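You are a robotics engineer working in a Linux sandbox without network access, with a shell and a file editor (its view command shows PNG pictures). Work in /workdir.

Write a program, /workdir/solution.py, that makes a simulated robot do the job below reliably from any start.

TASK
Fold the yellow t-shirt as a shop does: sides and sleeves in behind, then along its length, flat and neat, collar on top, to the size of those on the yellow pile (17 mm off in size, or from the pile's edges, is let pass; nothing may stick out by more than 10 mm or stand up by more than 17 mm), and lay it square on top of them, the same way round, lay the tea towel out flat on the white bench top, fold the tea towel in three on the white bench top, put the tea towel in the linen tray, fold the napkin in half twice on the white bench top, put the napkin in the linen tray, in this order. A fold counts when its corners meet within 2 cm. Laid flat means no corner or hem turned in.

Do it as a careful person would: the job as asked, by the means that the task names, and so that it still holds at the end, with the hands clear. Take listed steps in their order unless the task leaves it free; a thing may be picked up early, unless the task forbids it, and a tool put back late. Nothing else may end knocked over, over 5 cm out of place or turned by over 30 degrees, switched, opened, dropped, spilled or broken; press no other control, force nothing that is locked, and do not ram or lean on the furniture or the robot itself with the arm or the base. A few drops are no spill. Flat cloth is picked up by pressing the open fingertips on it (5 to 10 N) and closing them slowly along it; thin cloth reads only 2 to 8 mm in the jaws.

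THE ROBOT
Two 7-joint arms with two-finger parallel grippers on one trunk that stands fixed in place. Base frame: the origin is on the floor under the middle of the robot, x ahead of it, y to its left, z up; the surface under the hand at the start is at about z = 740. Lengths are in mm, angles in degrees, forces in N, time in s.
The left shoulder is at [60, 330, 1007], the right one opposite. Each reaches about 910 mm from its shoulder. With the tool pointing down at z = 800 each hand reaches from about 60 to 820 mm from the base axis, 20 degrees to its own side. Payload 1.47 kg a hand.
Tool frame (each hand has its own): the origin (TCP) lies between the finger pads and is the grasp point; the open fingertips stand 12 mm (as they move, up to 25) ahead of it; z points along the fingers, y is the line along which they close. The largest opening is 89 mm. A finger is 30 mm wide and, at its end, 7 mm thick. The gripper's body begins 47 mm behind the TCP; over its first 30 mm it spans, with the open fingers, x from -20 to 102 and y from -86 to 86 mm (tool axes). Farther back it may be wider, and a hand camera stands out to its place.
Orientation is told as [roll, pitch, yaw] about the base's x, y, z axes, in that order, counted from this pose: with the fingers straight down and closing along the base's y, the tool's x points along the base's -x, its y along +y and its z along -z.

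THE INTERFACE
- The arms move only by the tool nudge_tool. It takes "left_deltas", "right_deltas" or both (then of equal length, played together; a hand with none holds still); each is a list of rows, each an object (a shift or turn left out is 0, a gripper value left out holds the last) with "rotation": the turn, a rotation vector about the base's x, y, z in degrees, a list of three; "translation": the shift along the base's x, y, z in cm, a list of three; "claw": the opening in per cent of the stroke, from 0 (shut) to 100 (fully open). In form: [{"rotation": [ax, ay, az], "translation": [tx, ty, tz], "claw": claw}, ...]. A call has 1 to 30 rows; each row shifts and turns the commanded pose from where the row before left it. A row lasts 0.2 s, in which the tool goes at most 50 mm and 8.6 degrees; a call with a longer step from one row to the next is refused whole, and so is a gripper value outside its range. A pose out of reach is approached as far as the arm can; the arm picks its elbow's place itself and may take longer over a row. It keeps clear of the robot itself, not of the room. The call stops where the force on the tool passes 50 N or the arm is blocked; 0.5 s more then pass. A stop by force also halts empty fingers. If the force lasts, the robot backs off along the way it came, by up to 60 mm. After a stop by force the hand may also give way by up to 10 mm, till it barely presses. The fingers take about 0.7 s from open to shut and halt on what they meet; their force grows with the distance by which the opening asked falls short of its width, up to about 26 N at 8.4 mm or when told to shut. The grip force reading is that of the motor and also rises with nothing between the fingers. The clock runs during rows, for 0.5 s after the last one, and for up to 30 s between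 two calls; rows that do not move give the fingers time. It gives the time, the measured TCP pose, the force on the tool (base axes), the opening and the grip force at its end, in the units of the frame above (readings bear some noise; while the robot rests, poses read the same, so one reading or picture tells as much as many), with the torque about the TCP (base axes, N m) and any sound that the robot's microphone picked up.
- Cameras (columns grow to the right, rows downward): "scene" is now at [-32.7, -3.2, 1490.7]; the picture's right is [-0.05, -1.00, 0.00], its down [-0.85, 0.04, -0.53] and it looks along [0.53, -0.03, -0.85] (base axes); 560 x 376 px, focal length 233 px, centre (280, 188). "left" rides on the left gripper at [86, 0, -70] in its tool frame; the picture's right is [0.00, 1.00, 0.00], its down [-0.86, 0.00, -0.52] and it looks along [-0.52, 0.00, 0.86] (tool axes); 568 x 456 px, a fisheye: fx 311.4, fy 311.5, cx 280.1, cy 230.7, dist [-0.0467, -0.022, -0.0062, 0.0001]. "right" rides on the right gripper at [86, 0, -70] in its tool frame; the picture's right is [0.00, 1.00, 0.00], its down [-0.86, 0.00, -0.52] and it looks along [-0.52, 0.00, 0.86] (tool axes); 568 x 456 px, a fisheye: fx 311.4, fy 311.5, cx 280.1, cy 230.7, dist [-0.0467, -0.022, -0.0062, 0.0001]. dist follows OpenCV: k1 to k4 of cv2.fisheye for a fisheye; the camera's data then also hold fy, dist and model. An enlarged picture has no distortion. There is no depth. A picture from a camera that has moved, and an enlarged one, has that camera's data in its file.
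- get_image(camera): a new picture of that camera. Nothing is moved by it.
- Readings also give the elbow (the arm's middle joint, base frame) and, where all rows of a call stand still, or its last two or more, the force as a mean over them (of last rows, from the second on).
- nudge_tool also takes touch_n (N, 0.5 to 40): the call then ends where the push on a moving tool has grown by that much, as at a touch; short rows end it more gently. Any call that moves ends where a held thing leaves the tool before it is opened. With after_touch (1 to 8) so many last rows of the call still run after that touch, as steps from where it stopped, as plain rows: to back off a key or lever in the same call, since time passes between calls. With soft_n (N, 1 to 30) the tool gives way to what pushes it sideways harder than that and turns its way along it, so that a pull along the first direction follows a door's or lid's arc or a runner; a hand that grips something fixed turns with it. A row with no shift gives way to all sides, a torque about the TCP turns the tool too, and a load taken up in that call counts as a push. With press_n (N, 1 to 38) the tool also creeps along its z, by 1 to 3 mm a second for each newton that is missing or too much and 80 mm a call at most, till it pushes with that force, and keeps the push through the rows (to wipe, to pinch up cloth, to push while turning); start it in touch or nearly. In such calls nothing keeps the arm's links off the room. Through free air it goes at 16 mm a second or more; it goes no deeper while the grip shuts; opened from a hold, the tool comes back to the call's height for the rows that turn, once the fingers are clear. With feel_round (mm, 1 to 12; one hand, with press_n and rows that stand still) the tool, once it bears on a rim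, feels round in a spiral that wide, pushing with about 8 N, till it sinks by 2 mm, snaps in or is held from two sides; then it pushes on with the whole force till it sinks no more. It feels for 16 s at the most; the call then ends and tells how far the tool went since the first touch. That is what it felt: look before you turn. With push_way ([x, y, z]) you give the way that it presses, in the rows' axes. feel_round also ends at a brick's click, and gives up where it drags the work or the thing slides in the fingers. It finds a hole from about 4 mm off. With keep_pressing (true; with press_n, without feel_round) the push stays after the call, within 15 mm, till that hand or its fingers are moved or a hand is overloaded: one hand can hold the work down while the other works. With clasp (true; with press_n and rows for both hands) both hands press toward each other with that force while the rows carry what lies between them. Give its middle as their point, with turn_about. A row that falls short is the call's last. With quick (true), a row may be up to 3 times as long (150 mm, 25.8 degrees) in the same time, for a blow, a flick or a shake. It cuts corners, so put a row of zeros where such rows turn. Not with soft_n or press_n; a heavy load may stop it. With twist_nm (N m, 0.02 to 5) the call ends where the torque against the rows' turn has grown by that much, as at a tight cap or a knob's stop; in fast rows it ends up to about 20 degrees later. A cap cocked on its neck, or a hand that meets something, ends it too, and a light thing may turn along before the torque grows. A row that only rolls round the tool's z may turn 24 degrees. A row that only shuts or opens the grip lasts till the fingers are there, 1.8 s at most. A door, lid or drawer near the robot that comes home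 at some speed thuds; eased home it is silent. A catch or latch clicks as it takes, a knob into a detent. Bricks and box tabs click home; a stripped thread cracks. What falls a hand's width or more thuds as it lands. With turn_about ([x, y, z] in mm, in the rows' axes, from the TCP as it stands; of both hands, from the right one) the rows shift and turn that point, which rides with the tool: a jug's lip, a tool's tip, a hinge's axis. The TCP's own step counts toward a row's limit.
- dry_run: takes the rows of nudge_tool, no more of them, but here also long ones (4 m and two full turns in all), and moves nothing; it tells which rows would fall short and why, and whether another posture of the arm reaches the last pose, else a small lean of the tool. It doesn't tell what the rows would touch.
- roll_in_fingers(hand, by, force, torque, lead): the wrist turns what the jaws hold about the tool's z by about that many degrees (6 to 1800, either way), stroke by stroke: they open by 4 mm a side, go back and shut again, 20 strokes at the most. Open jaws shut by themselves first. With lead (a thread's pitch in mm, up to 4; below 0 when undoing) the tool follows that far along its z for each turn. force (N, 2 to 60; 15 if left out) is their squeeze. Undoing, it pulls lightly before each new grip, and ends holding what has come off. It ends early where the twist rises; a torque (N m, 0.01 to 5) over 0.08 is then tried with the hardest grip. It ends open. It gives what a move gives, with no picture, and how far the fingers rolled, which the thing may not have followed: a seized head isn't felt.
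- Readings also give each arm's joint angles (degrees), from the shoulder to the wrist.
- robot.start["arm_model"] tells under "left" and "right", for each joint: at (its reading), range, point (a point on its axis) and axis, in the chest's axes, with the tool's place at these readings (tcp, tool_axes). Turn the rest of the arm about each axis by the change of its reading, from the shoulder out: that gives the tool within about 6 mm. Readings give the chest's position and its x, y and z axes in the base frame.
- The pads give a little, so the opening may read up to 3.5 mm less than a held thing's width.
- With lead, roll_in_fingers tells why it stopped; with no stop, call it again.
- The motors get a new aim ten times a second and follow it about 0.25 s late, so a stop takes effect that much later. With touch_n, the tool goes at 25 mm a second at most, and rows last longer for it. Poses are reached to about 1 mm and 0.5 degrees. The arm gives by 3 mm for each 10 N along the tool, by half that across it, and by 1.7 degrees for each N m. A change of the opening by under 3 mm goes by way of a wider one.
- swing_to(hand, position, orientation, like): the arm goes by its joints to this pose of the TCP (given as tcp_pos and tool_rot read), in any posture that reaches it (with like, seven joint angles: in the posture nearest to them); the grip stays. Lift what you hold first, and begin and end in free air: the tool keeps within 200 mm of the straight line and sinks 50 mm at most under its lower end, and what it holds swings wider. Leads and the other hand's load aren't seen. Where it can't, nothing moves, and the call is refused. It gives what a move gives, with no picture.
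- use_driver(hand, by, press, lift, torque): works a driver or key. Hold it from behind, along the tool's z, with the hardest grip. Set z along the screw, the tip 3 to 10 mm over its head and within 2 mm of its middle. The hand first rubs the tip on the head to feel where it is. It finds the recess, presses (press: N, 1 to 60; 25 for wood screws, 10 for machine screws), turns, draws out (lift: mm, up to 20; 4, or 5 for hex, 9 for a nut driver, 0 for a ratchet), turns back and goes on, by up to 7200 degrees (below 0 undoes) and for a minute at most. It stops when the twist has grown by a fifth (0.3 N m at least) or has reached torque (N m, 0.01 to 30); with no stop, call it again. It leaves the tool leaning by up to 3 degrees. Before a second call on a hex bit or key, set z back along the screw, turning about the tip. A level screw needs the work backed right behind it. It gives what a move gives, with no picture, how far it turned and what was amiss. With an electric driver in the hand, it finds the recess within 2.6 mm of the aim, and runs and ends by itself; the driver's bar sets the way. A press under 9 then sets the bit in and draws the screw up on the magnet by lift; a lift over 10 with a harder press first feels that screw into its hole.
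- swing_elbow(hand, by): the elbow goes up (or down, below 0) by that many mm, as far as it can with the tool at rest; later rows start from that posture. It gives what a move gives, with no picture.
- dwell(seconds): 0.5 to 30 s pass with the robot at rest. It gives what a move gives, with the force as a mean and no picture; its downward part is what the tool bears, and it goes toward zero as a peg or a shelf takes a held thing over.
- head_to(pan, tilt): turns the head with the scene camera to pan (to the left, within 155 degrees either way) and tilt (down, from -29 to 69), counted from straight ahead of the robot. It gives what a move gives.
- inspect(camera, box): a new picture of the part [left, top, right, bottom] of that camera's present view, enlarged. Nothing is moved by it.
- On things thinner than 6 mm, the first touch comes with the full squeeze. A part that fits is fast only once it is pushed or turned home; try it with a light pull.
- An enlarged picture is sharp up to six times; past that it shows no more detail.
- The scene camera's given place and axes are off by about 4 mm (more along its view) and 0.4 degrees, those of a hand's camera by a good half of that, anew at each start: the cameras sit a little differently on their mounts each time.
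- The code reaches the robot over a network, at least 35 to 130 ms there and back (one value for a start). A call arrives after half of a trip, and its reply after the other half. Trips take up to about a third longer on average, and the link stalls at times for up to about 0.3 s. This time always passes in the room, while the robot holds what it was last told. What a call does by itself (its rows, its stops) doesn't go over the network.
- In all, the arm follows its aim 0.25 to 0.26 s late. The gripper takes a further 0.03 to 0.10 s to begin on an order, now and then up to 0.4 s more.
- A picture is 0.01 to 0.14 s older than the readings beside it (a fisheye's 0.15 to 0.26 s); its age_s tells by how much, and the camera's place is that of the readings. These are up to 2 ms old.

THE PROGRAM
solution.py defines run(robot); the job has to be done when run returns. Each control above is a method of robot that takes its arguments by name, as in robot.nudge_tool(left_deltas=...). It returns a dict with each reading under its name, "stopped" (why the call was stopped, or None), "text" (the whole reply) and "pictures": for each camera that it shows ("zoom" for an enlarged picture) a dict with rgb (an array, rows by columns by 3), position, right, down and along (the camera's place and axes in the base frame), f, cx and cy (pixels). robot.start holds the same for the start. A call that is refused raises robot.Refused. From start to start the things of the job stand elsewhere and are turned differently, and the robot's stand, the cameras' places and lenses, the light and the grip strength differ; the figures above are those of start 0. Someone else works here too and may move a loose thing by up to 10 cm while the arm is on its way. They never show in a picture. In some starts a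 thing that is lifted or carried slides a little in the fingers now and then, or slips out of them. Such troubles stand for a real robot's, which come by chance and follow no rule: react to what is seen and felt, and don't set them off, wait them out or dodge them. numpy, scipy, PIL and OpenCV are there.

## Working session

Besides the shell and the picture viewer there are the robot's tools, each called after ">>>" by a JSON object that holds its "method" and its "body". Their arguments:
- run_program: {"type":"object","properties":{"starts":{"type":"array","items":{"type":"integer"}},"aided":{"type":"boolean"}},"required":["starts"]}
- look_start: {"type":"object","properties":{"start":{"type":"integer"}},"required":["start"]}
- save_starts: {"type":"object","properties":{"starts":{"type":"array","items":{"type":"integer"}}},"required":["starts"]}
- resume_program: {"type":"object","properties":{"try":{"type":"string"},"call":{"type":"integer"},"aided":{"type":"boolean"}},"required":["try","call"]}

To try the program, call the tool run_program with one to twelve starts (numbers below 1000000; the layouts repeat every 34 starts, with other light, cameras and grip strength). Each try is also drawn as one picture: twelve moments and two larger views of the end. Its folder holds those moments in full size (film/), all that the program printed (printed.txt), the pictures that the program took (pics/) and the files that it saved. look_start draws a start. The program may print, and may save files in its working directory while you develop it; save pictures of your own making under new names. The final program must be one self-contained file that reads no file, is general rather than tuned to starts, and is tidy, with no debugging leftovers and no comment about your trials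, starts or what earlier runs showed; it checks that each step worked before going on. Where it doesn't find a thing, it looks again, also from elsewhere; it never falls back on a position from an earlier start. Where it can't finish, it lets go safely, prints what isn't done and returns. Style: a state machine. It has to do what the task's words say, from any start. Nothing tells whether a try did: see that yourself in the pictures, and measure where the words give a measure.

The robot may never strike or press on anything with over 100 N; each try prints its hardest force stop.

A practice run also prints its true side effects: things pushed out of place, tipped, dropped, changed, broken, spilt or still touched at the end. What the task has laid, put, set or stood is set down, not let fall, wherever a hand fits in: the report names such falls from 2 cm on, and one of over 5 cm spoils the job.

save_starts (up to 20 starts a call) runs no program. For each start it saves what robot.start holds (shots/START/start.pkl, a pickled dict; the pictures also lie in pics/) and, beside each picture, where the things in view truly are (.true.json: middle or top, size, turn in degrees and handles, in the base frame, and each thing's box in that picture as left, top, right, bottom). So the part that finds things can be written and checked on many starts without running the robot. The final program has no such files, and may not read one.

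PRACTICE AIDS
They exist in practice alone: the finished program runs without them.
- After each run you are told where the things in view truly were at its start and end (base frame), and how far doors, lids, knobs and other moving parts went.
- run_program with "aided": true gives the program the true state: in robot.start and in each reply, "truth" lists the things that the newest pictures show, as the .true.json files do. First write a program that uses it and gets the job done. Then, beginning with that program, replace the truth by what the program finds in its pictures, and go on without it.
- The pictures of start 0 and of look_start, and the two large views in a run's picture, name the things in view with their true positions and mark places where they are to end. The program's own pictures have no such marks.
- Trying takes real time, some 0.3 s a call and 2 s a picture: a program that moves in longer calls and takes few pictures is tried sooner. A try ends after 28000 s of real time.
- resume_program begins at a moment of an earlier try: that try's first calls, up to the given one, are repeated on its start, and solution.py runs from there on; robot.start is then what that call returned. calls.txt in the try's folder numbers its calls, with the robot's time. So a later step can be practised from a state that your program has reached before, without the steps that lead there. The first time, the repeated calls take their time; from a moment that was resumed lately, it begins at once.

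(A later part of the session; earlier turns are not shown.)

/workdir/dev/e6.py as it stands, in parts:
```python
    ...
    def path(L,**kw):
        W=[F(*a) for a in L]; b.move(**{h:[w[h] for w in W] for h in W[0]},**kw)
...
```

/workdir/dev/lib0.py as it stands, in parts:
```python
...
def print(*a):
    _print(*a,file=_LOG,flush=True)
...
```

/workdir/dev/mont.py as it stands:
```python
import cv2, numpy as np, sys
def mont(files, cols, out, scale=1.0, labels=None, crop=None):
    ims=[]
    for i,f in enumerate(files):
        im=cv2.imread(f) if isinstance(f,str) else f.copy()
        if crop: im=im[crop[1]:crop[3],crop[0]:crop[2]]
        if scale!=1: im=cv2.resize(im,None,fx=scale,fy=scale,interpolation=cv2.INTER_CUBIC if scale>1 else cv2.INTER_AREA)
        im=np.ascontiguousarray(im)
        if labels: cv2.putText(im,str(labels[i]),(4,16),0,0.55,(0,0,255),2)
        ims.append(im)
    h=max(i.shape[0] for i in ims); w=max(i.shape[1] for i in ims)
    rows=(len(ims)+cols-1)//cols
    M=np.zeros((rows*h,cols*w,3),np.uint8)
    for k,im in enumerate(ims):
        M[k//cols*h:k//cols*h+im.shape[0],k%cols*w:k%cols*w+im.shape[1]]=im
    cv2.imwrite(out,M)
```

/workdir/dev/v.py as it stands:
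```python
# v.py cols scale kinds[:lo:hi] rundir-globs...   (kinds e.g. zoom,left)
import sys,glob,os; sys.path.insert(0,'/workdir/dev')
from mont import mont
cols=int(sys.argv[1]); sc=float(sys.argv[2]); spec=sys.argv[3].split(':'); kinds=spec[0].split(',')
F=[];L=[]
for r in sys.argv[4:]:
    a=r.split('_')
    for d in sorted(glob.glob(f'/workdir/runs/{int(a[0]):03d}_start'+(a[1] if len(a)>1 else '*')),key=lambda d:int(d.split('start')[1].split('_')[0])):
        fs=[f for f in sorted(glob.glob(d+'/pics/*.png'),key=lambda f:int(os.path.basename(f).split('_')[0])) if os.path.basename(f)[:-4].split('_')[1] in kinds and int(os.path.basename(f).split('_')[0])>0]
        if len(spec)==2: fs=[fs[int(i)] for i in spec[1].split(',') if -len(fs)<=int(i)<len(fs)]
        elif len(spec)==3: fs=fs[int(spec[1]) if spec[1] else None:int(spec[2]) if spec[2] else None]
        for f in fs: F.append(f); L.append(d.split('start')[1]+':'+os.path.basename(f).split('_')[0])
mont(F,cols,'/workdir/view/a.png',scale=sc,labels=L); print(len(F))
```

```bash
cd /workdir; for s in 20 31 32; do echo == $s; tail -12 runs/011_start$s/log.txt | cut -c1-100; done; for s in 13 6 4 26 27 14 22 15 18; do echo == $s; grep -E "^T [0-3]" -A1 runs/011_start$s/log.txt | grep -v "^T 4" | sed 's/\[[^]]*\]//g; s/None//' | tr '\n' ' ' | cut -c1-420; echo; done; python3 dev/v.py 5 0.68 zoom:0,2,4,5,9 11_20 11_31 11_32
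```

```text
== 20
56 54.0 [0.2, -1.6, 5.2] top 0 open 1.0 [256, 269, 269, 270]
48 48.2 [-0.6, -0.9, 5.4] top 0 open 1.0 [252, 268, 270, 270]
40 40.5 [-0.5, -1.0, 6.7] top 0 open 0.98 [242, 268, 271, 270]
32 32.5 [-0.1, -0.1, 7.0] top 0 open 0.96 [232, 268, 270, 270]
22 21.3 [0.8, 0.3, 5.6] top 0 open 0.92 [214, 266, 271, 270]
10 10.5 [-1.8, 0.2, 6.7] top 0 open 0.89 [194, 262, 269, 268]
22 22.2 [-0.1, 1.0, 6.2] top 0 open 0.91 [206, 265, 270, 269]
36 35.4 [-0.8, 1.2, 6.6] top 16 open 0.9 [201, 266, 269, 269]
50 49.9 [0.0, 1.4, 5.7] top 19 open 0.9 [194, 265, 270, 269]
64 64.7 [-0.4, -0.3, 5.7] top 20 open 0.89 [186, 264, 270, 269]
76 76.0 [-1.1, -0.1, 5.7] top 20 open 0.89 [189, 264, 269, 269]
up top 44 open 0.86 [175, 263, 269, 268]
== 31
56 54.6 [0.2, -0.5, 6.5] top 0 open 1.0 [259, 268, 270, 269]
48 46.4 [-0.1, 0.0, 7.4] top 0 open 1.0 [243, 270, 270, 270]
40 38.5 [0.0, 0.1, 6.5] top 0 open 0.98 [229, 268, 270, 270]
32 29.8 [0.4, -0.8, 3.9] top 0 open 0.95 [218, 266, 270, 269]
22 20.6 [0.3, 0.3, 5.5] top 0 open 0.93 [204, 265, 270, 269]
10 8.0 [0.0, 0.7, 6.2] top 0 open 0.89 [191, 260, 270, 269]
22 21.6 [-0.4, -0.4, 6.7] top 0 open 0.91 [200, 262, 270, 269]
36 36.5 [0.1, 0.1, 6.6] top 0 open 0.9 [199, 256, 269, 269]
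50 50.5 [-1.1, -0.6, 5.6] top 1 open 0.89 [196, 254, 269, 269]
64 64.4 [-0.1, 0.5, 4.6] top 0 open 0.88 [197, 253, 270, 269]
76 76.9 [-1.7, 0.5, 6.0] top 0 open 0.88 [197, 254, 270, 269]
up top 0 open 0.88 [196, 254, 270, 269]
== 32
56 55.5 [1.7, 0.1, 3.3] top 0 open 1.0 [261, 268, 270, 270]
48 47.7 [0.6, 0.0, 6.2] top 0 open 1.0 [249, 268, 270, 269]
40 40.1 [0.6, -0.6, 6.7] top 0 open 0.97 [239, 265, 270, 269]
32 31.6 [0.7, 0.1, 6.2] top 0 open 0.95 [231, 259, 270, 269]
22 21.2 [0.3, 0.3, 6.2] top 0 open 0.91 [223, 246, 270, 269]
10 9.5 [-0.8, -0.1, 5.6] top 8 open 0.85 [200, 247, 269, 268]
22 21.9 [0.3, -0.5, 5.7] top 5 open 0.89 [208, 255, 269, 268]
36 35.8 [-0.7, -0.1, 6.8] top 4 open 0.88 [202, 254, 269, 268]
50 50.4 [-2.2, 0.7, 7.7] top 4 open 0.87 [197, 253, 270, 268]
64 64.7 [-2.0, -0.5, 8.0] top 4 open 0.87 [196, 254, 270, 268]
76 77.1 [-2.0, -0.1, 9.3] top 4 open 0.87 [196, 254, 270, 268]
up top 4 open 0.88 [197, 254, 270, 268]
== 13
T 0 closed 10.1 top 24 open 0.96  | undone top 16 open 0.97      ironed top 19 open 0.98  T 1 closed 9.9 top 24 open 0.91  | undone top 20 open 0.94      ironed top 19 open 0.95  T 2 closed 5.3 top 24 open 0.88  | undone top 18 open 0.92      ironed top 20 open 0.92  T 3 closed 9.9 top 26 open 0.85  | undone top 20 open 0.9      ironed top 21 open 0.89  

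== 6
T 0 closed 9.2 top 13 open 0.89  | undone top 17 open 0.87      ironed top 17 open 0.87  T 1 closed 9.2 top 32 open 0.73  | undone top 18 open 0.87      ironed top 17 open 0.87  T 2 closed 9.3 top 22 open 0.79  | undone top 25 open 0.8      ironed top 22 open 0.82  T 3 closed 9.7 top 36 open 0.72  | undone top 19 open 0.82      ironed top 17 open 0.82  

== 4
T 0 closed 9.7 top 28 open 0.86  | undone top 48 open 0.9      ironed top 11 open 0.97  T 1 closed 10.1 top 30 open 0.82  | undone top 20 open 0.91      ironed top 16 open 0.92  T 2 closed 8.4 top 24 open 0.74  | undone top 17 open 0.9      ironed top 15 open 0.91  T 3 closed 9.1 top 42 open 0.73  | undone top 17 open 0.86      ironed top 16 open 0.88  

== 26
T 0 closed 7.2 top 0 open 0.79  | undone top 0 open 0.8      ironed top 0 open 0.8  T 1 closed 8.1 top 0 open 0.56  | undone top 0 open 0.62      ironed top 0 open 0.62  T 2 closed 7.4 top 31 open 0.47  | undone top 19 open 0.56      ironed top 15 open 0.57  T 3 closed 9.2 top 35 open 0.41  | undone top 15 open 0.52      ironed top 14 open 0.52  

== 27
T 0 closed 10.4 top 0 open 0.89  | undone top 0 open 0.88      ironed top 0 open 0.88  T 1 closed 9.6 top 0 open 0.74  | undone top 0 open 0.76      ironed top 0 open 0.76  T 2 closed 10.2 top 24 open 0.68  | undone top 20 open 0.7      ironed top 19 open 0.71  T 3 closed 9.7 top 19 open 0.61  | undone top 18 open 0.64      ironed top 18 open 0.64  

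== 14
T 0 closed 9.0 top 0 open 0.89  | undone top 0 open 0.88      ironed top 0 open 0.88  T 1 closed 8.6 top 30 open 0.77  | undone top 21 open 0.81      ironed top 21 open 0.81  T 2 closed 7.9 top 45 open 0.67  | undone top 39 open 0.75      ironed top 35 open 0.75  T 3 closed 9.2 top 48 open 0.67  | undone top 36 open 0.73      ironed top 27 open 0.74  

== 22
T 0 closed 10.1 top 0 open 0.88  | undone top 0 open 0.85      ironed top 0 open 0.87  T 1 closed 8.7 top 0 open 0.69  | undone top 0 open 0.71      ironed top 0 open 0.71  T 2 closed 8.4 top 0 open 0.62  | undone top 0 open 0.63      ironed top 0 open 0.63  T 3 closed 9.8 top 0 open 0.54  | undone top 0 open 0.58      ironed top 0 open 0.57  

== 15
T 0 closed 10.4 top 0 open 0.89  | undone top 16 open 0.88      ironed top 16 open 0.88  T 1 closed 10.1 top 23 open 0.76  | undone top 19 open 0.81      ironed top 25 open 0.81  T 2 closed 8.3 top 33 open 0.7  | undone top 23 open 0.79      ironed top 23 open 0.79  T 3 closed 9.9 top 28 open 0.66  | undone top 21 open 0.74      ironed top 21 open 0.75  

== 18
T 0 closed 9.2 top 37 open 0.85  | undone top 25 open 0.98      ironed top 25 open 0.98  T 1 closed 8.0 top 31 open 0.84  | undone top 24 open 0.9      ironed top 23 open 0.91  T 2 closed 9.5 top 33 open 0.78  | undone top 20 open 0.85      ironed top 23 open 0.85  T 3 closed 8.6 top 28 open 0.72  | undone top 23 open 0.82      ironed top 23 open 0.83  

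15
```

View /workdir/view/a.png

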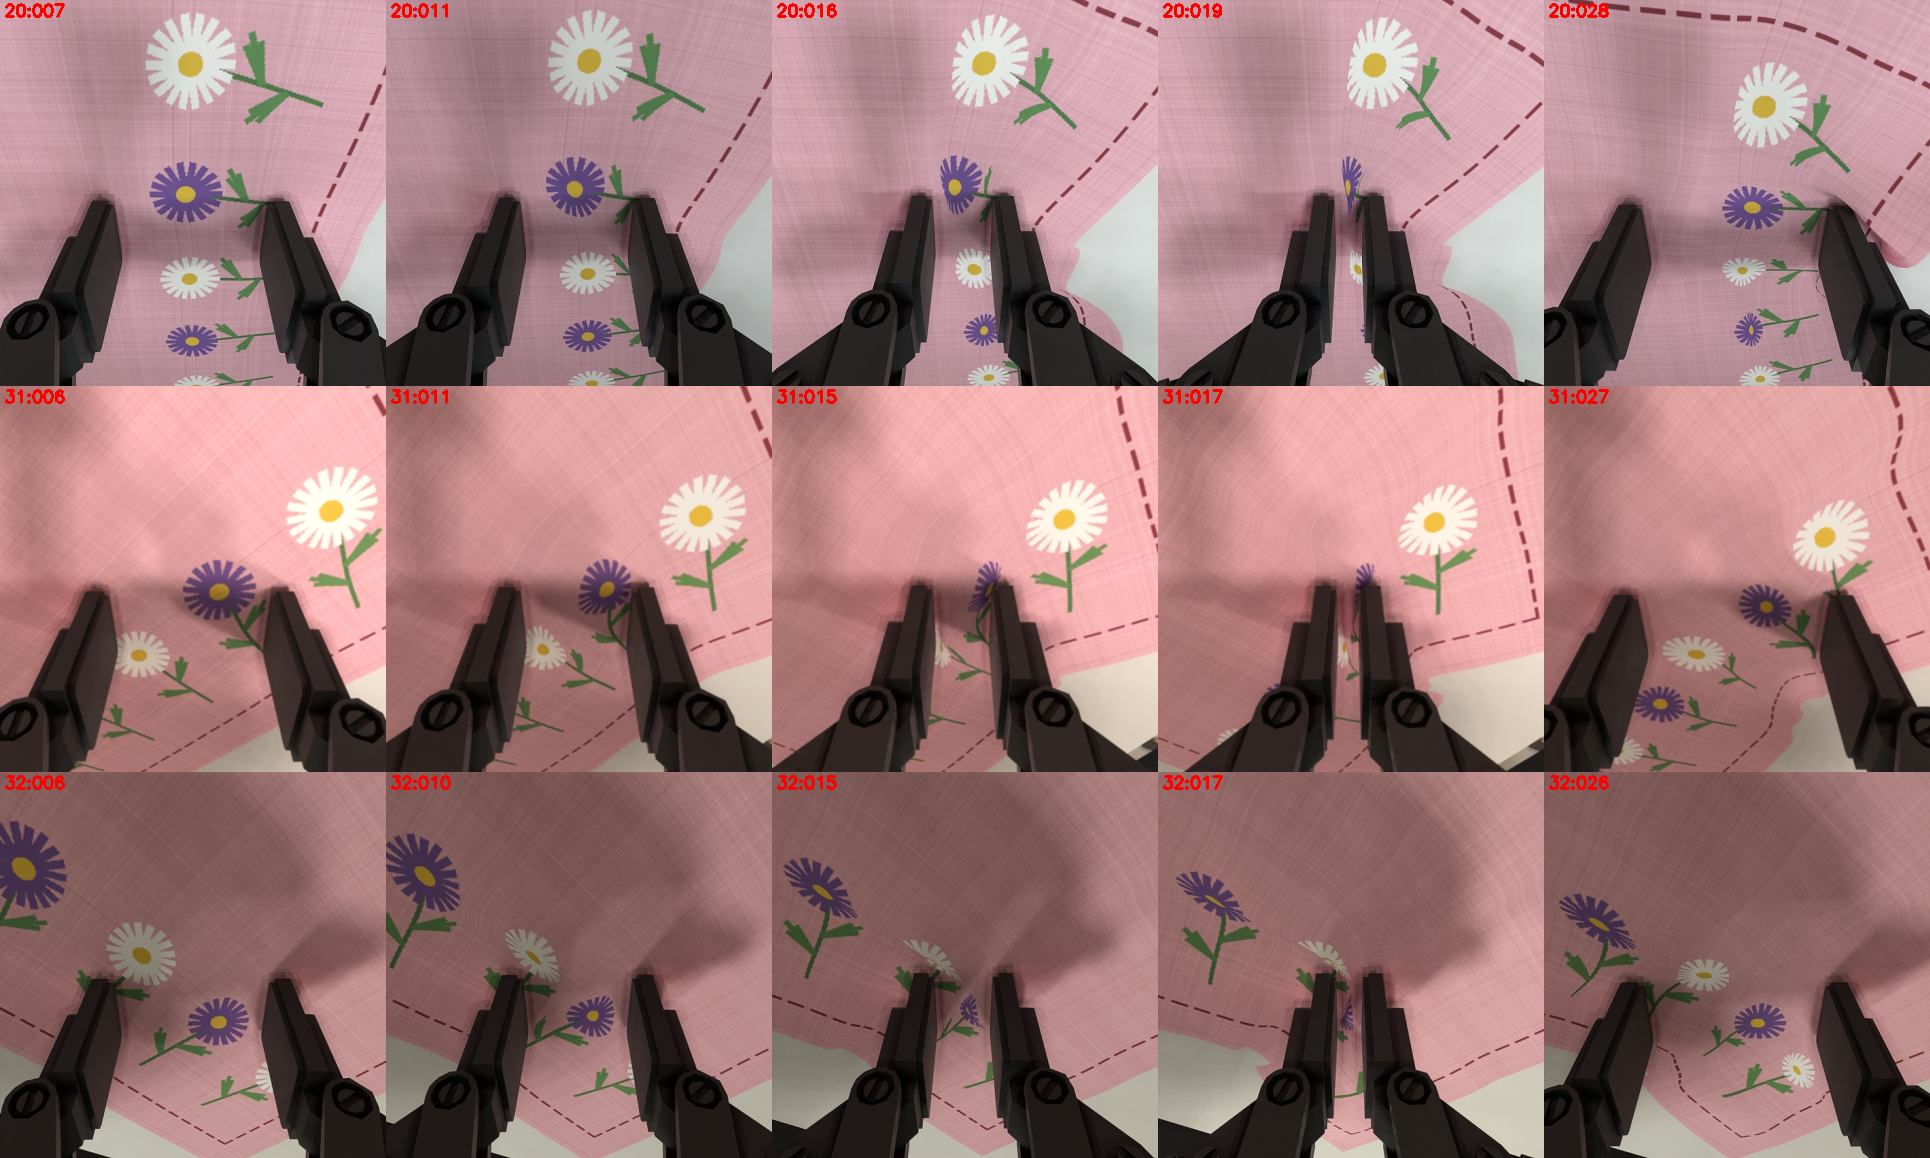

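```bash
cd /workdir
for s in 13 15; do awk '{printf "%s:%s:%s ", $1,$2,substr($4,1,5)}' runs/009_start$s/calls.txt | tr ' ' '\n' | tail -22 | tr '\n' ' '; echo; tail -2 runs/009_start$s/log.txt | cut -c1-250; done; python3 - <<'E'
import sys,glob; sys.path.insert(0,'dev')
from mont import mont
import cv2
a=cv2.imread('runs/010_start31/film.png'); print(a.shape)
E
```

```text
27:53.5:get_i 28:55.4:swing 29:56.8:nudge 30:63.3:nudge 31:64.5:nudge 32:64.6:get_i 33:65.9:nudge 34:67.4:nudge 35:69.0:nudge 36:69.0:get_i 37:71.9:swing 38:73.2:nudge 39:80.0:nudge 40:81.2:nudge 41:81.2:get_i 42:82.4:nudge 43:84.0:nudge 44:85.5:nudge 45:85.6:get_i 46:88.3:swing 47:89.7:nudge 48:93.0:nudge 
TRIAL 3 miss w 0.2 17.3 F [0.2, 0.3, 5.7] z 765.4 top 759.0 after 759.0 0.69 None real 187 69.0
TRIAL 4 HELD w 1.7 28.0 F [-0.4, 1.5, 6.8] z 765.4 top 811.0 after 768.0 0.62 None real 240 85.5
27:56.4:get_i 28:57.5:swing 29:58.9:nudge 30:79.8:nudge 31:81.0:nudge 32:81.0:get_i 33:82.4:nudge 34:83.9:nudge 35:85.5:nudge 36:85.6:get_i 37:87.2:swing 38:88.5:nudge 39:94.1:nudge 40:95.2:nudge 41:95.3:get_i 42:96.6:nudge 43:98.0:nudge 44:99.6:nudge 45:99.6:get_i 46:101.3:swing 47:102.7:nudge 48:107.4:nudge 
TRIAL 3 HELD w 2.2 26.8 F [1.2, 0.2, 6.4] z 765.7 top 797.0 after 761.0 0.79 None real 262 85.5
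TRIAL 4 HELD w 1.4 27.2 F [-0.3, 0.9, 8.4] z 765.2 top 798.0 after 759.0 0.76 None real 302 99.6
(1000, 1280, 3)
```

View /workdir/runs/010_start31/film.png

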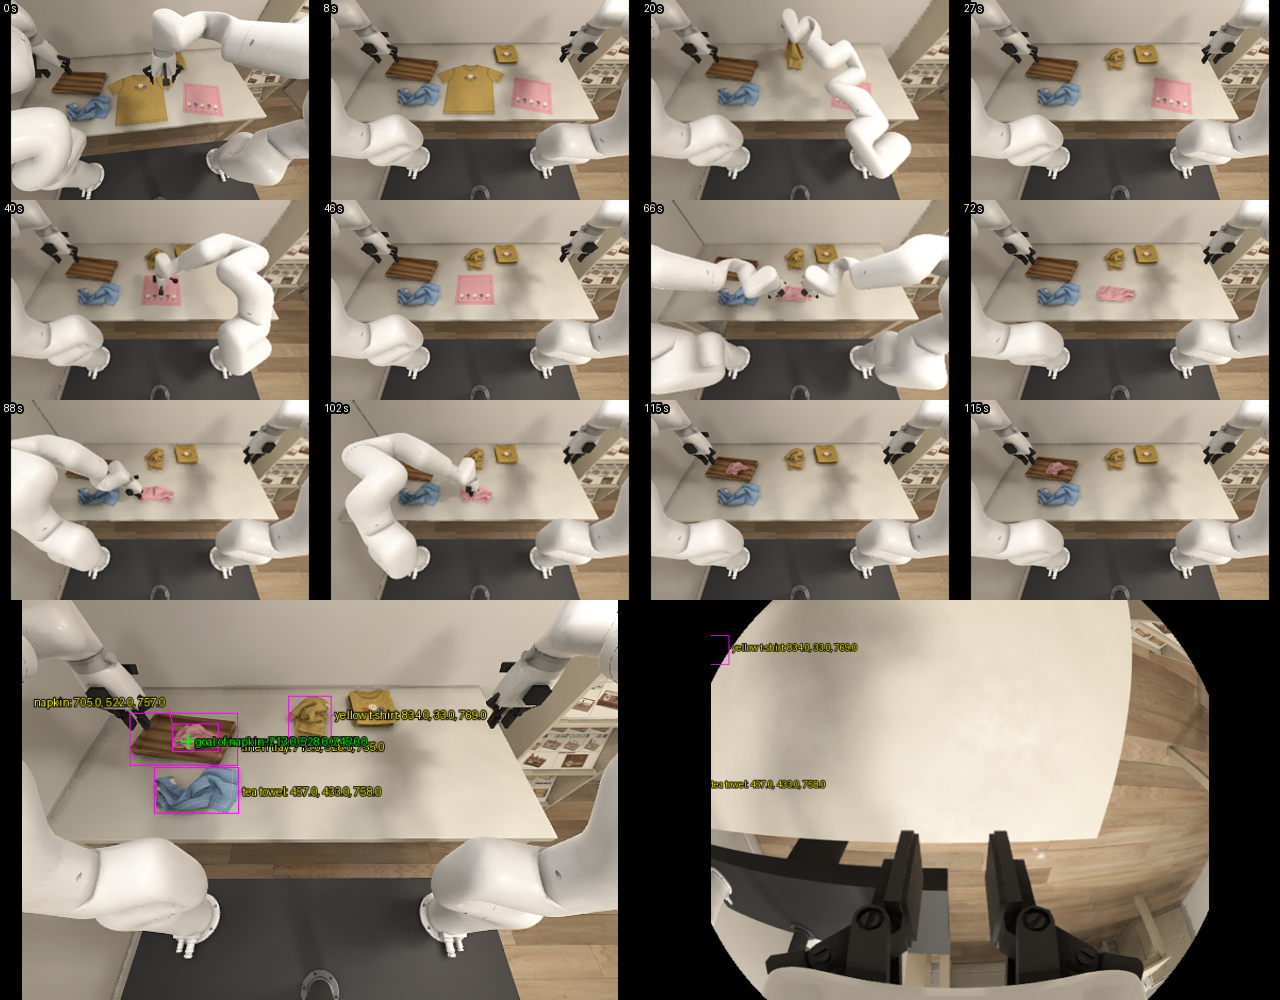

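```bash
cd /workdir; ls; ls dev runs; cat dev/lib0.py
```

```text
__pycache__
dev
pics
runs
shots
solution.py
start0
view
dev:
e1.py
e2.py
e3.py
e4.py
e5.py
e6.py
e7.py
e8.py
e9.py
kin.py
lay.py
lib0.py
lib1.py
mk.sh
mont.py
v.py
vw.py

runs:
003_start3
004_start15
004_start3
004_start5
004_start8
005_start0
005_start1
005_start11
005_start17
005_start24
005_start29
005_start3
005_start8
006_start1
006_start11
006_start15
006_start17
006_start2
006_start21
006_start24
006_start3
006_start30
006_start5
006_start8
007_start1
007_start11
007_start15
007_start17
007_start2
007_start21
007_start24
007_start3
007_start5
007_start8
008_start0
008_start1
008_start11
008_start17
008_start2
008_start24
008_start29
008_start3
008_start8
009_start13
009_start14
009_start15
009_start18
009_start20
009_start22
009_start26
009_start27
009_start31
009_start32
009_start4
009_start6
010_start13
010_start20
010_start26
010_start3
010_start31
010_start4
010_start5
010_start8
011_start13
011_start14
011_start15
011_start18
011_start20
011_start22
011_start26
011_start27
011_start31
011_start32
011_start4
011_start6
import math, time
import numpy as np, cv2
from scipy.spatial.transform import Rotation as Rot
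np.set_printoptions(precision=1, suppress=True, linewidth=160)
HANDS=('left','right')
DOWN=np.diag([-1.,1.,-1.])
def rpy(r=0,p=0,y=0): return Rot.from_euler('xyz',[r,p,y],degrees=True).as_matrix()@DOWN
def to_rpy(R): return Rot.from_matrix(R@DOWN).as_euler('xyz',degrees=True)
def tool(yaw,lean=0,toward=0):
    a=math.radians(toward)
    return Rot.from_rotvec(np.array([math.sin(a),-math.cos(a),0])*math.radians(lean)).as_matrix()@rpy(0,0,yaw)
class Bot:
    def __init__(s,robot):
        s.robot=robot; s.r=dict(robot.start); s.t0=time.time()
    def call(s,name,**kw):
        t=time.time()
        r=getattr(s.robot,name)(**kw)
        s.r.update(r); s.last=r
        s.dt=time.time()-t
        return r
    def pos(s,h): return np.array(s.r[h+'_tcp_pos'],float)
    def rot(s,h): return rpy(*s.r[h+'_tool_rot'])
    def show(s,tag=''):
        print(f"[{s.r['clock']:.1f} real {time.time()-s.t0:.0f}] {tag} stop={s.r['stopped']}")
        for h in HANDS:
            print('    ',h[0],s.pos(h),np.array(s.r[h+'_tool_rot']),'F',np.array(s.r[h+'_ft_force']),'w',s.r[h+'_gripper_width'],s.r[h+'_gripper_force'],'q',np.round(s.r[h+'_joint angles']).astype(int))
    def move(s,left=None,right=None,speed=200,turn=40,hold=0,**kw):
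        """left/right: lists of (pos,R or None,claw or None)"""
        P={h:w for h,w in (('left',left),('right',right)) if w is not None}
        P={h:(w if isinstance(w,list) else [w]) for h,w in P.items()}
        n=max(len(w) for w in P.values())
        cur={h:(s.pos(h),s.rot(h)) for h in P}
        rows={h:[] for h in P}
        for k in range(n):
            seg={}
            m=1
            for h,w in P.items():
                wp=tuple(w[min(k,len(w)-1)])+(None,None)
                p=cur[h][0] if wp[0] is None else np.array(wp[0],float); R=cur[h][1] if wp[1] is None else wp[1]
                d=p-cur[h][0]; rv=np.degrees(Rot.from_matrix(R@cur[h][1].T).as_rotvec())
                m=max(m,math.ceil(np.linalg.norm(d)/(speed*.2)-1e-6),math.ceil(np.linalg.norm(rv)/(turn*.2)-1e-6))
                seg[h]=(d,rv,wp[2]); cur[h]=(p,R)
            for h,(d,rv,c) in seg.items():
                for i in range(m):
                    row={'translation':(d/m/10).tolist(),'rotation':(rv/m).tolist()}
                    if c is not None: row['claw']=float(c)
                    rows[h].append(row)
        for h in rows: rows[h]+=[{'translation':[0,0,0]}]*hold
        N=len(next(iter(rows.values())))
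        for i in range(0,N,30):
            r=s.call('nudge_tool',**{h+'_deltas':rows[h][i:i+30] for h in rows},**kw)
            if r['stopped']: break
        return r
    def claw(s,hands,a,b,n,**kw):
        rows=[{'claw':float(v),'translation':[0,0,0]} for v in np.linspace(a,b,n+1)[1:]]
        return s.call('nudge_tool',**{h+'_deltas':rows for h in hands},**kw)
    def swing(s,h,p,R,like=None):
        kw={} if like is None else {'like':[float(v) for v in like]}
        return s.call('swing_to',hand=h,position=[float(v) for v in p],orientation=to_rpy(R).tolist(),**kw)
    def pic(s,cam='scene'):
        return s.call('get_image',camera=cam)['pictures'][cam]
    def zoom(s,cam,box):
        return s.call('inspect',camera=cam,box=[int(v) for v in box])['pictures']['zoom']
    def truth(s,name):
        return [t for t in s.r.get('truth',[]) if t['name']==name]
def project(c,P):
    d=np.atleast_2d(np.asarray(P,float))-c['position']
    x,y,z=d@c['right'],d@c['down'],d@c['along']
    if c.get('model')=='fisheye':
        r=np.hypot(x,y)+1e-9; th=np.arctan2(r,z); k=c['dist']; t2=th*th
        td=th*(1+t2*(k[0]+t2*(k[1]+t2*(k[2]+t2*k[3]))))
        return np.stack([c['cx']+c['f']*td*x/r,c['cy']+c['fy']*td*y/r],-1)
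    return np.stack([c['cx']+c['f']*x/z,c['cy']+c['f']*y/z],-1)
def zoom_at(b,P,cam='scene',pic=None):
    c=pic or b.scene
    uv=project(c,P); H,W=c['rgb'].shape[:2]
    return b.zoom(cam,[max(0,uv[:,0].min()),max(0,uv[:,1].min()),min(W,uv[:,0].max()),min(H,uv[:,1].max())])
TZ=740.0
def tip_ahead(w):
    return float(np.interp(w,[0,20,35,53,70,89],[25,24.8,23.8,21.5,17.8,12]))
def park(b,hands=HANDS,speed=240):
    b.move(**{h:([400,(1 if h=='left' else -1)*560,1050],tool(180)) for h in hands},speed=speed)
def begin(b):
    for h,sg in(('left',1),('right',-1)):
        b.swing(h,[400,sg*560,1050],tool(180),like=[-34,0,0,110,0,70,-34])
    b.call('head_to',pan=0,tilt=58)
    b.scene=b.pic()
def pinch(b,pts,opening,thick=4,force=7,steps=3,hover=60,z0=TZ):
    """pts: hand -> (xy,R)"""
    pct=opening/.89
    zc=z0+thick+tip_ahead(opening)
    W={h:[([*xy,zc+hover],R,pct),([*xy,zc+6],R,pct)] for h,(xy,R) in pts.items()}
    b.move(**W,speed=240)
    rows=[{'translation':[0,0,0]}]*4+[{'claw':float(v),'translation':[0,0,-.002]} for v in np.linspace(pct,0,steps+1)[1:]]+[{'translation':[0,0,0]}]
    b.call('nudge_tool',**{h+'_deltas':rows for h in pts},press_n=force)
    b.show('pinched')
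def tipat(p,R,w=5): return np.array(p,float)-R[:,2]*tip_ahead(w)
def which(robot):
    return round(robot.start['left_tcp_pos'][0]),round(robot.start['left_tcp_pos'][1])
STARTS= {0: [440, 466, 1000], 1: [425, 183, 1073], 2: [460, 446, 985], 3: [408, 220, 1031], 4: [410, 214, 1024], 5: [503, 418, 1041], 6: [404, 226, 1078], 7: [389, 346, 1063], 8: [387, 254, 1074], 9: [381, 420, 1063], 10: [426, 425, 1087], 11: [410, 215, 1065], 12: [477, 450, 1014], 13: [410, 214, 1041], 14: [391, 248, 1068], 15: [482, 370, 1012], 16: [428, 175, 1076], 17: [476, 407, 1068], 18: [425, 323, 1002], 19: [417, 200, 1075], 20: [431, 261, 1078], 21: [500, 414, 996], 22: [415, 205, 1053], 23: [419, 379, 1087], 24: [442, 371, 987], 25: [419, 197, 1023], 26: [426, 266, 1012], 27: [419, 196, 1075], 28: [452, 454, 1009], 29: [484, 420, 999], 30: [468, 234, 982], 31: [451, 404, 1087], 32: [456, 450, 1048], 33: [443, 230, 979]}
def layout(robot):
    p=np.array(robot.start['left_tcp_pos'])
    return min(STARTS,key=lambda s:np.linalg.norm(p-STARTS[s]))
_LOG=open('log.txt','w') if __name__!='lib0' else None
_print=print
def print(*a):
    _print(*a,file=_LOG,flush=True)
SIDE={'left':1,'right':-1}
def like(h,p,R):
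    s=SIDE[h]; w=np.array(p)-R[:,2]*150
    az=math.degrees(math.atan2(w[1]-330*s,w[0]-60)); yaw=to_rpy(R)[2]
    return [-s*az,20,0,100,0,60,(s*(yaw-az))%360-180]
def go(b,h,p,R):
    r=b.swing(h,p,R,like=like(h,p,R))
    if r['stopped']: b.show('swing stopped')
def park(b,hands=HANDS):
    for h in hands: go(b,h,[500,SIDE[h]*480,1030],tool(180))
def begin(b):
    park(b)
    b.call('head_to',pan=0,tilt=58)
    b.scene=b.pic()
def pinch(b,pts,opening,thick=4,force=7,steps=3,hover=70,z0=TZ,swing=True,clear=6):
    pct=opening/.89
    zc=z0+thick+tip_ahead(opening)
    if swing:
        for h,(xy,R) in pts.items(): go(b,h,[*xy,zc+hover+30],R)
    else: b.move(**{h:([*xy,zc+hover],R,pct) for h,(xy,R) in pts.items()},speed=240)
    b.move(**{h:([*xy,zc+clear],R,pct) for h,(xy,R) in pts.items()},speed=150)
    rows=[{'translation':[0,0,0]}]*(3+clear//4)+[{'claw':float(v),'translation':[0,0,-.002]} for v in np.linspace(pct,0,steps+1)[1:]]+[{'translation':[0,0,0]}]
    b.call('nudge_tool',**{h+'_deltas':rows for h in pts},press_n=force)
    b.show('pinched')
def tr(b,name,pic=True):
    if pic: b.pic()
    t=b.truth(name)[0]; print({k:v for k,v in t.items() if k!='box'}); return t
def lookat(b,x,y,dx=250,dy=300):
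    return zoom_at(b,[[x-dx,y+dy,740],[x-dx,y-dy,740],[x+dx,y+dy,760],[x+dx,y-dy,760]])
def dirv(a): return np.array([math.cos(math.radians(a)),math.sin(math.radians(a))])
def tuck(b,pts,out,yaws,op,up,down,thick=4,release=True,cam=None,**kw):
    """pts hand->xy on fold line; out: azimuth of outward direction"""
    pinch(b,{h:(p,tool(yaws[h])) for h,p in pts.items()},op,thick=thick,**kw)
    o=dirv(out)
    def W(L): return {h:[(tipat([*(np.array(p)+o*u),TZ+z],tool(yaws[h],l,out+180)),tool(yaws[h],l,out+180)) for u,z,l in L] for h,p in pts.items()}
    b.move(**W(up),speed=150); b.show('top')
    if cam: b.pic(cam)
    b.move(**W(down),speed=120); b.show('down')
    if release:
        u,z,l=down[-1]
        b.move(**{h:(None,None,35) for h in pts},hold=2)
        b.move(**W([(u+25,z+25,l),(u+30,z+130,0)]),speed=200)
def wrist_dist(h,p,R):
    S=np.array([60,330*SIDE[h],1007.]); z=R[:,2]; q=np.array(p)-z*247; d=S-q; d-=z*(d@z)
    return np.linalg.norm(q+d/np.linalg.norm(d)*76-S)
def reach(h,tip,R,w=5,lim=628):
    """pose (tcp,R) with the tip here, leaned outward as far as needed"""
    a=math.atan2(tip[1]-330*SIDE[h],tip[0]-60); ax=np.array([math.sin(a),-math.cos(a),0])
    for l in range(0,72,2):
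        R2=Rot.from_rotvec(ax*math.radians(l)).as_matrix()@R; p=tipat(tip,R2,w)
        if wrist_dist(h,p,R2)<=lim: break
    return p,R2
def pinch(b,pts,opening,thick=4,force=6,step=8,hover=70,z0=TZ,swing=True,clear=6,last=2.5):
    pct=opening/.89
    zc=z0+thick+tip_ahead(opening)
    if swing:
        for h,(xy,R) in pts.items(): go(b,h,[*xy,zc+hover+30],R)
    else: b.move(**{h:([*xy,zc+hover],R,pct) for h,(xy,R) in pts.items()},speed=240)
    b.move(**{h:([*xy,zc+clear],R,pct) for h,(xy,R) in pts.items()},speed=150)
    n=max(1,round((opening-10)/step))
    rows=[{'translation':[0,0,0]}]*(4+clear//4)+[{'claw':float(v),'translation':[0,0,-.01]} for v in np.linspace(pct,11,n+1)[1:]]
    b.call('nudge_tool',**{h+'_deltas':rows for h in pts},press_n=force)
    b.show('closing')
    b.call('nudge_tool',**{h+'_deltas':[{'translation':[0,0,0]},{'claw':0},{'translation':[0,0,0]}] for h in pts},press_n=last)
    b.show('pinched')
def tuck(b,pts,out,yaws,op,up,down,thick=4,release=True,cam=None,seq=False,**kw):
    if seq:
        for h,p in pts.items(): pinch(b,{h:(p,tool(yaws[h]))},op,thick=thick,**kw); b.pic(h)
    else: pinch(b,{h:(p,tool(yaws[h])) for h,p in pts.items()},op,thick=thick,**kw)
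    o=dirv(out)
    def W(L): return {h:[reach(h,[*(np.array(p)+o*u),TZ+z],tool(yaws[h],l,out+180)) for u,z,l in L] for h,p in pts.items()}
    b.move(**W(up),speed=150); b.show('top')
    if cam: b.pic(cam)
    if not down: return
    b.move(**W(down),speed=120); b.show('down')
    if release:
        u,z,l=down[-1]
        b.move(**{h:(None,None,35) for h in pts},hold=2)
        b.move(**W([(u+25,z+25,l),(u+30,z+130,0)]),speed=200)
def sides(b,V):
    t=tr(b,'yellow t-shirt',0); c=np.array(t['own_corners']); xh=c[:2,0].mean(); y0=c[:2,1].mean()
    l=V['lean']; w=V['w']; Y={'left':180,'right':180}
    near,far=('right','left') if y0+w-60>0 else ('left','right')
    tuck(b,{near:(xh+35,y0+w),far:(xh+385,y0+w)},90,Y,V['op'],[(-30,60,0),(-140,180,0)],[(10,28,l),(25,8+l*.2,l)])
    park(b); lookat(b,xh+225,y0)
    t=tr(b,'yellow t-shirt'); c=np.array(t['own_corners']); y0=c[1,1]+166.5; xh=c[1,0]
    near,far=('right','left') if y0-w+70>0 else ('left','right')
    tuck(b,{near:(xh+35,y0-w),far:(xh+385,y0-w)},-90,Y,V['op'],[(-25,60,0),(-70,130,0),(-145,168,0)],[(-100,140,0),(-45,85,l/2),(-8,25,l),(10,8+l*.2,l)])
    park(b); lookat(b,xh+225,y0)
    t=tr(b,'yellow t-shirt'); c=np.array(t['corners']); 
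    return np.array(t['own_corners'])[:2,0].mean(),c[:,1].mean()
def pile(b):
    P=[t for t in b.truth('folded yellow t-shirt')]; t=max(P,key=lambda t:t['centre'][2]); return np.array(t['centre'][:2]),t['yaw']+90
def away(b):
    t=tr(b,'yellow t-shirt',0); c=t['centre']
    pinch(b,{'right':((c[0]+20,c[1]),tool(180))},40,step=30)
    b.move(right=[([c[0],c[1],1050],),([800,c[1]-20,1000],tool(180,40,0)),([860,c[1]-20,830],)],speed=240); b.move(right=(None,None,60),hold=2)
    b.move(right=([600,c[1]-160,1000],tool(180)),speed=240)
def slide(b,h,p0,yaw0,p1,yaw1,z,force=2,op=89,speed=50):
    P,R=reach(h,[*p0,z+90],tool(yaw0),op); go(b,h,P,R)
    P,R=reach(h,[*p0,z+12],tool(yaw0),op); b.move(**{h:(P,R,op/.89)},hold=2)
    b.move(**{h:(P-[0,0,35],)},touch_n=force); b.show('touch')
    P=b.pos(h); tip=P+R[:,2]*tip_ahead(op)
    R1=Rot.from_euler('z',yaw1-yaw0,degrees=True).as_matrix()@R
    b.move(**{h:(tipat([*p1,tip[2]],R1,op),R1)},speed=speed,turn=20,press_n=force); b.show('slid')
    b.move(**{h:(b.pos(h)+[0,0,90],)},speed=120)
```

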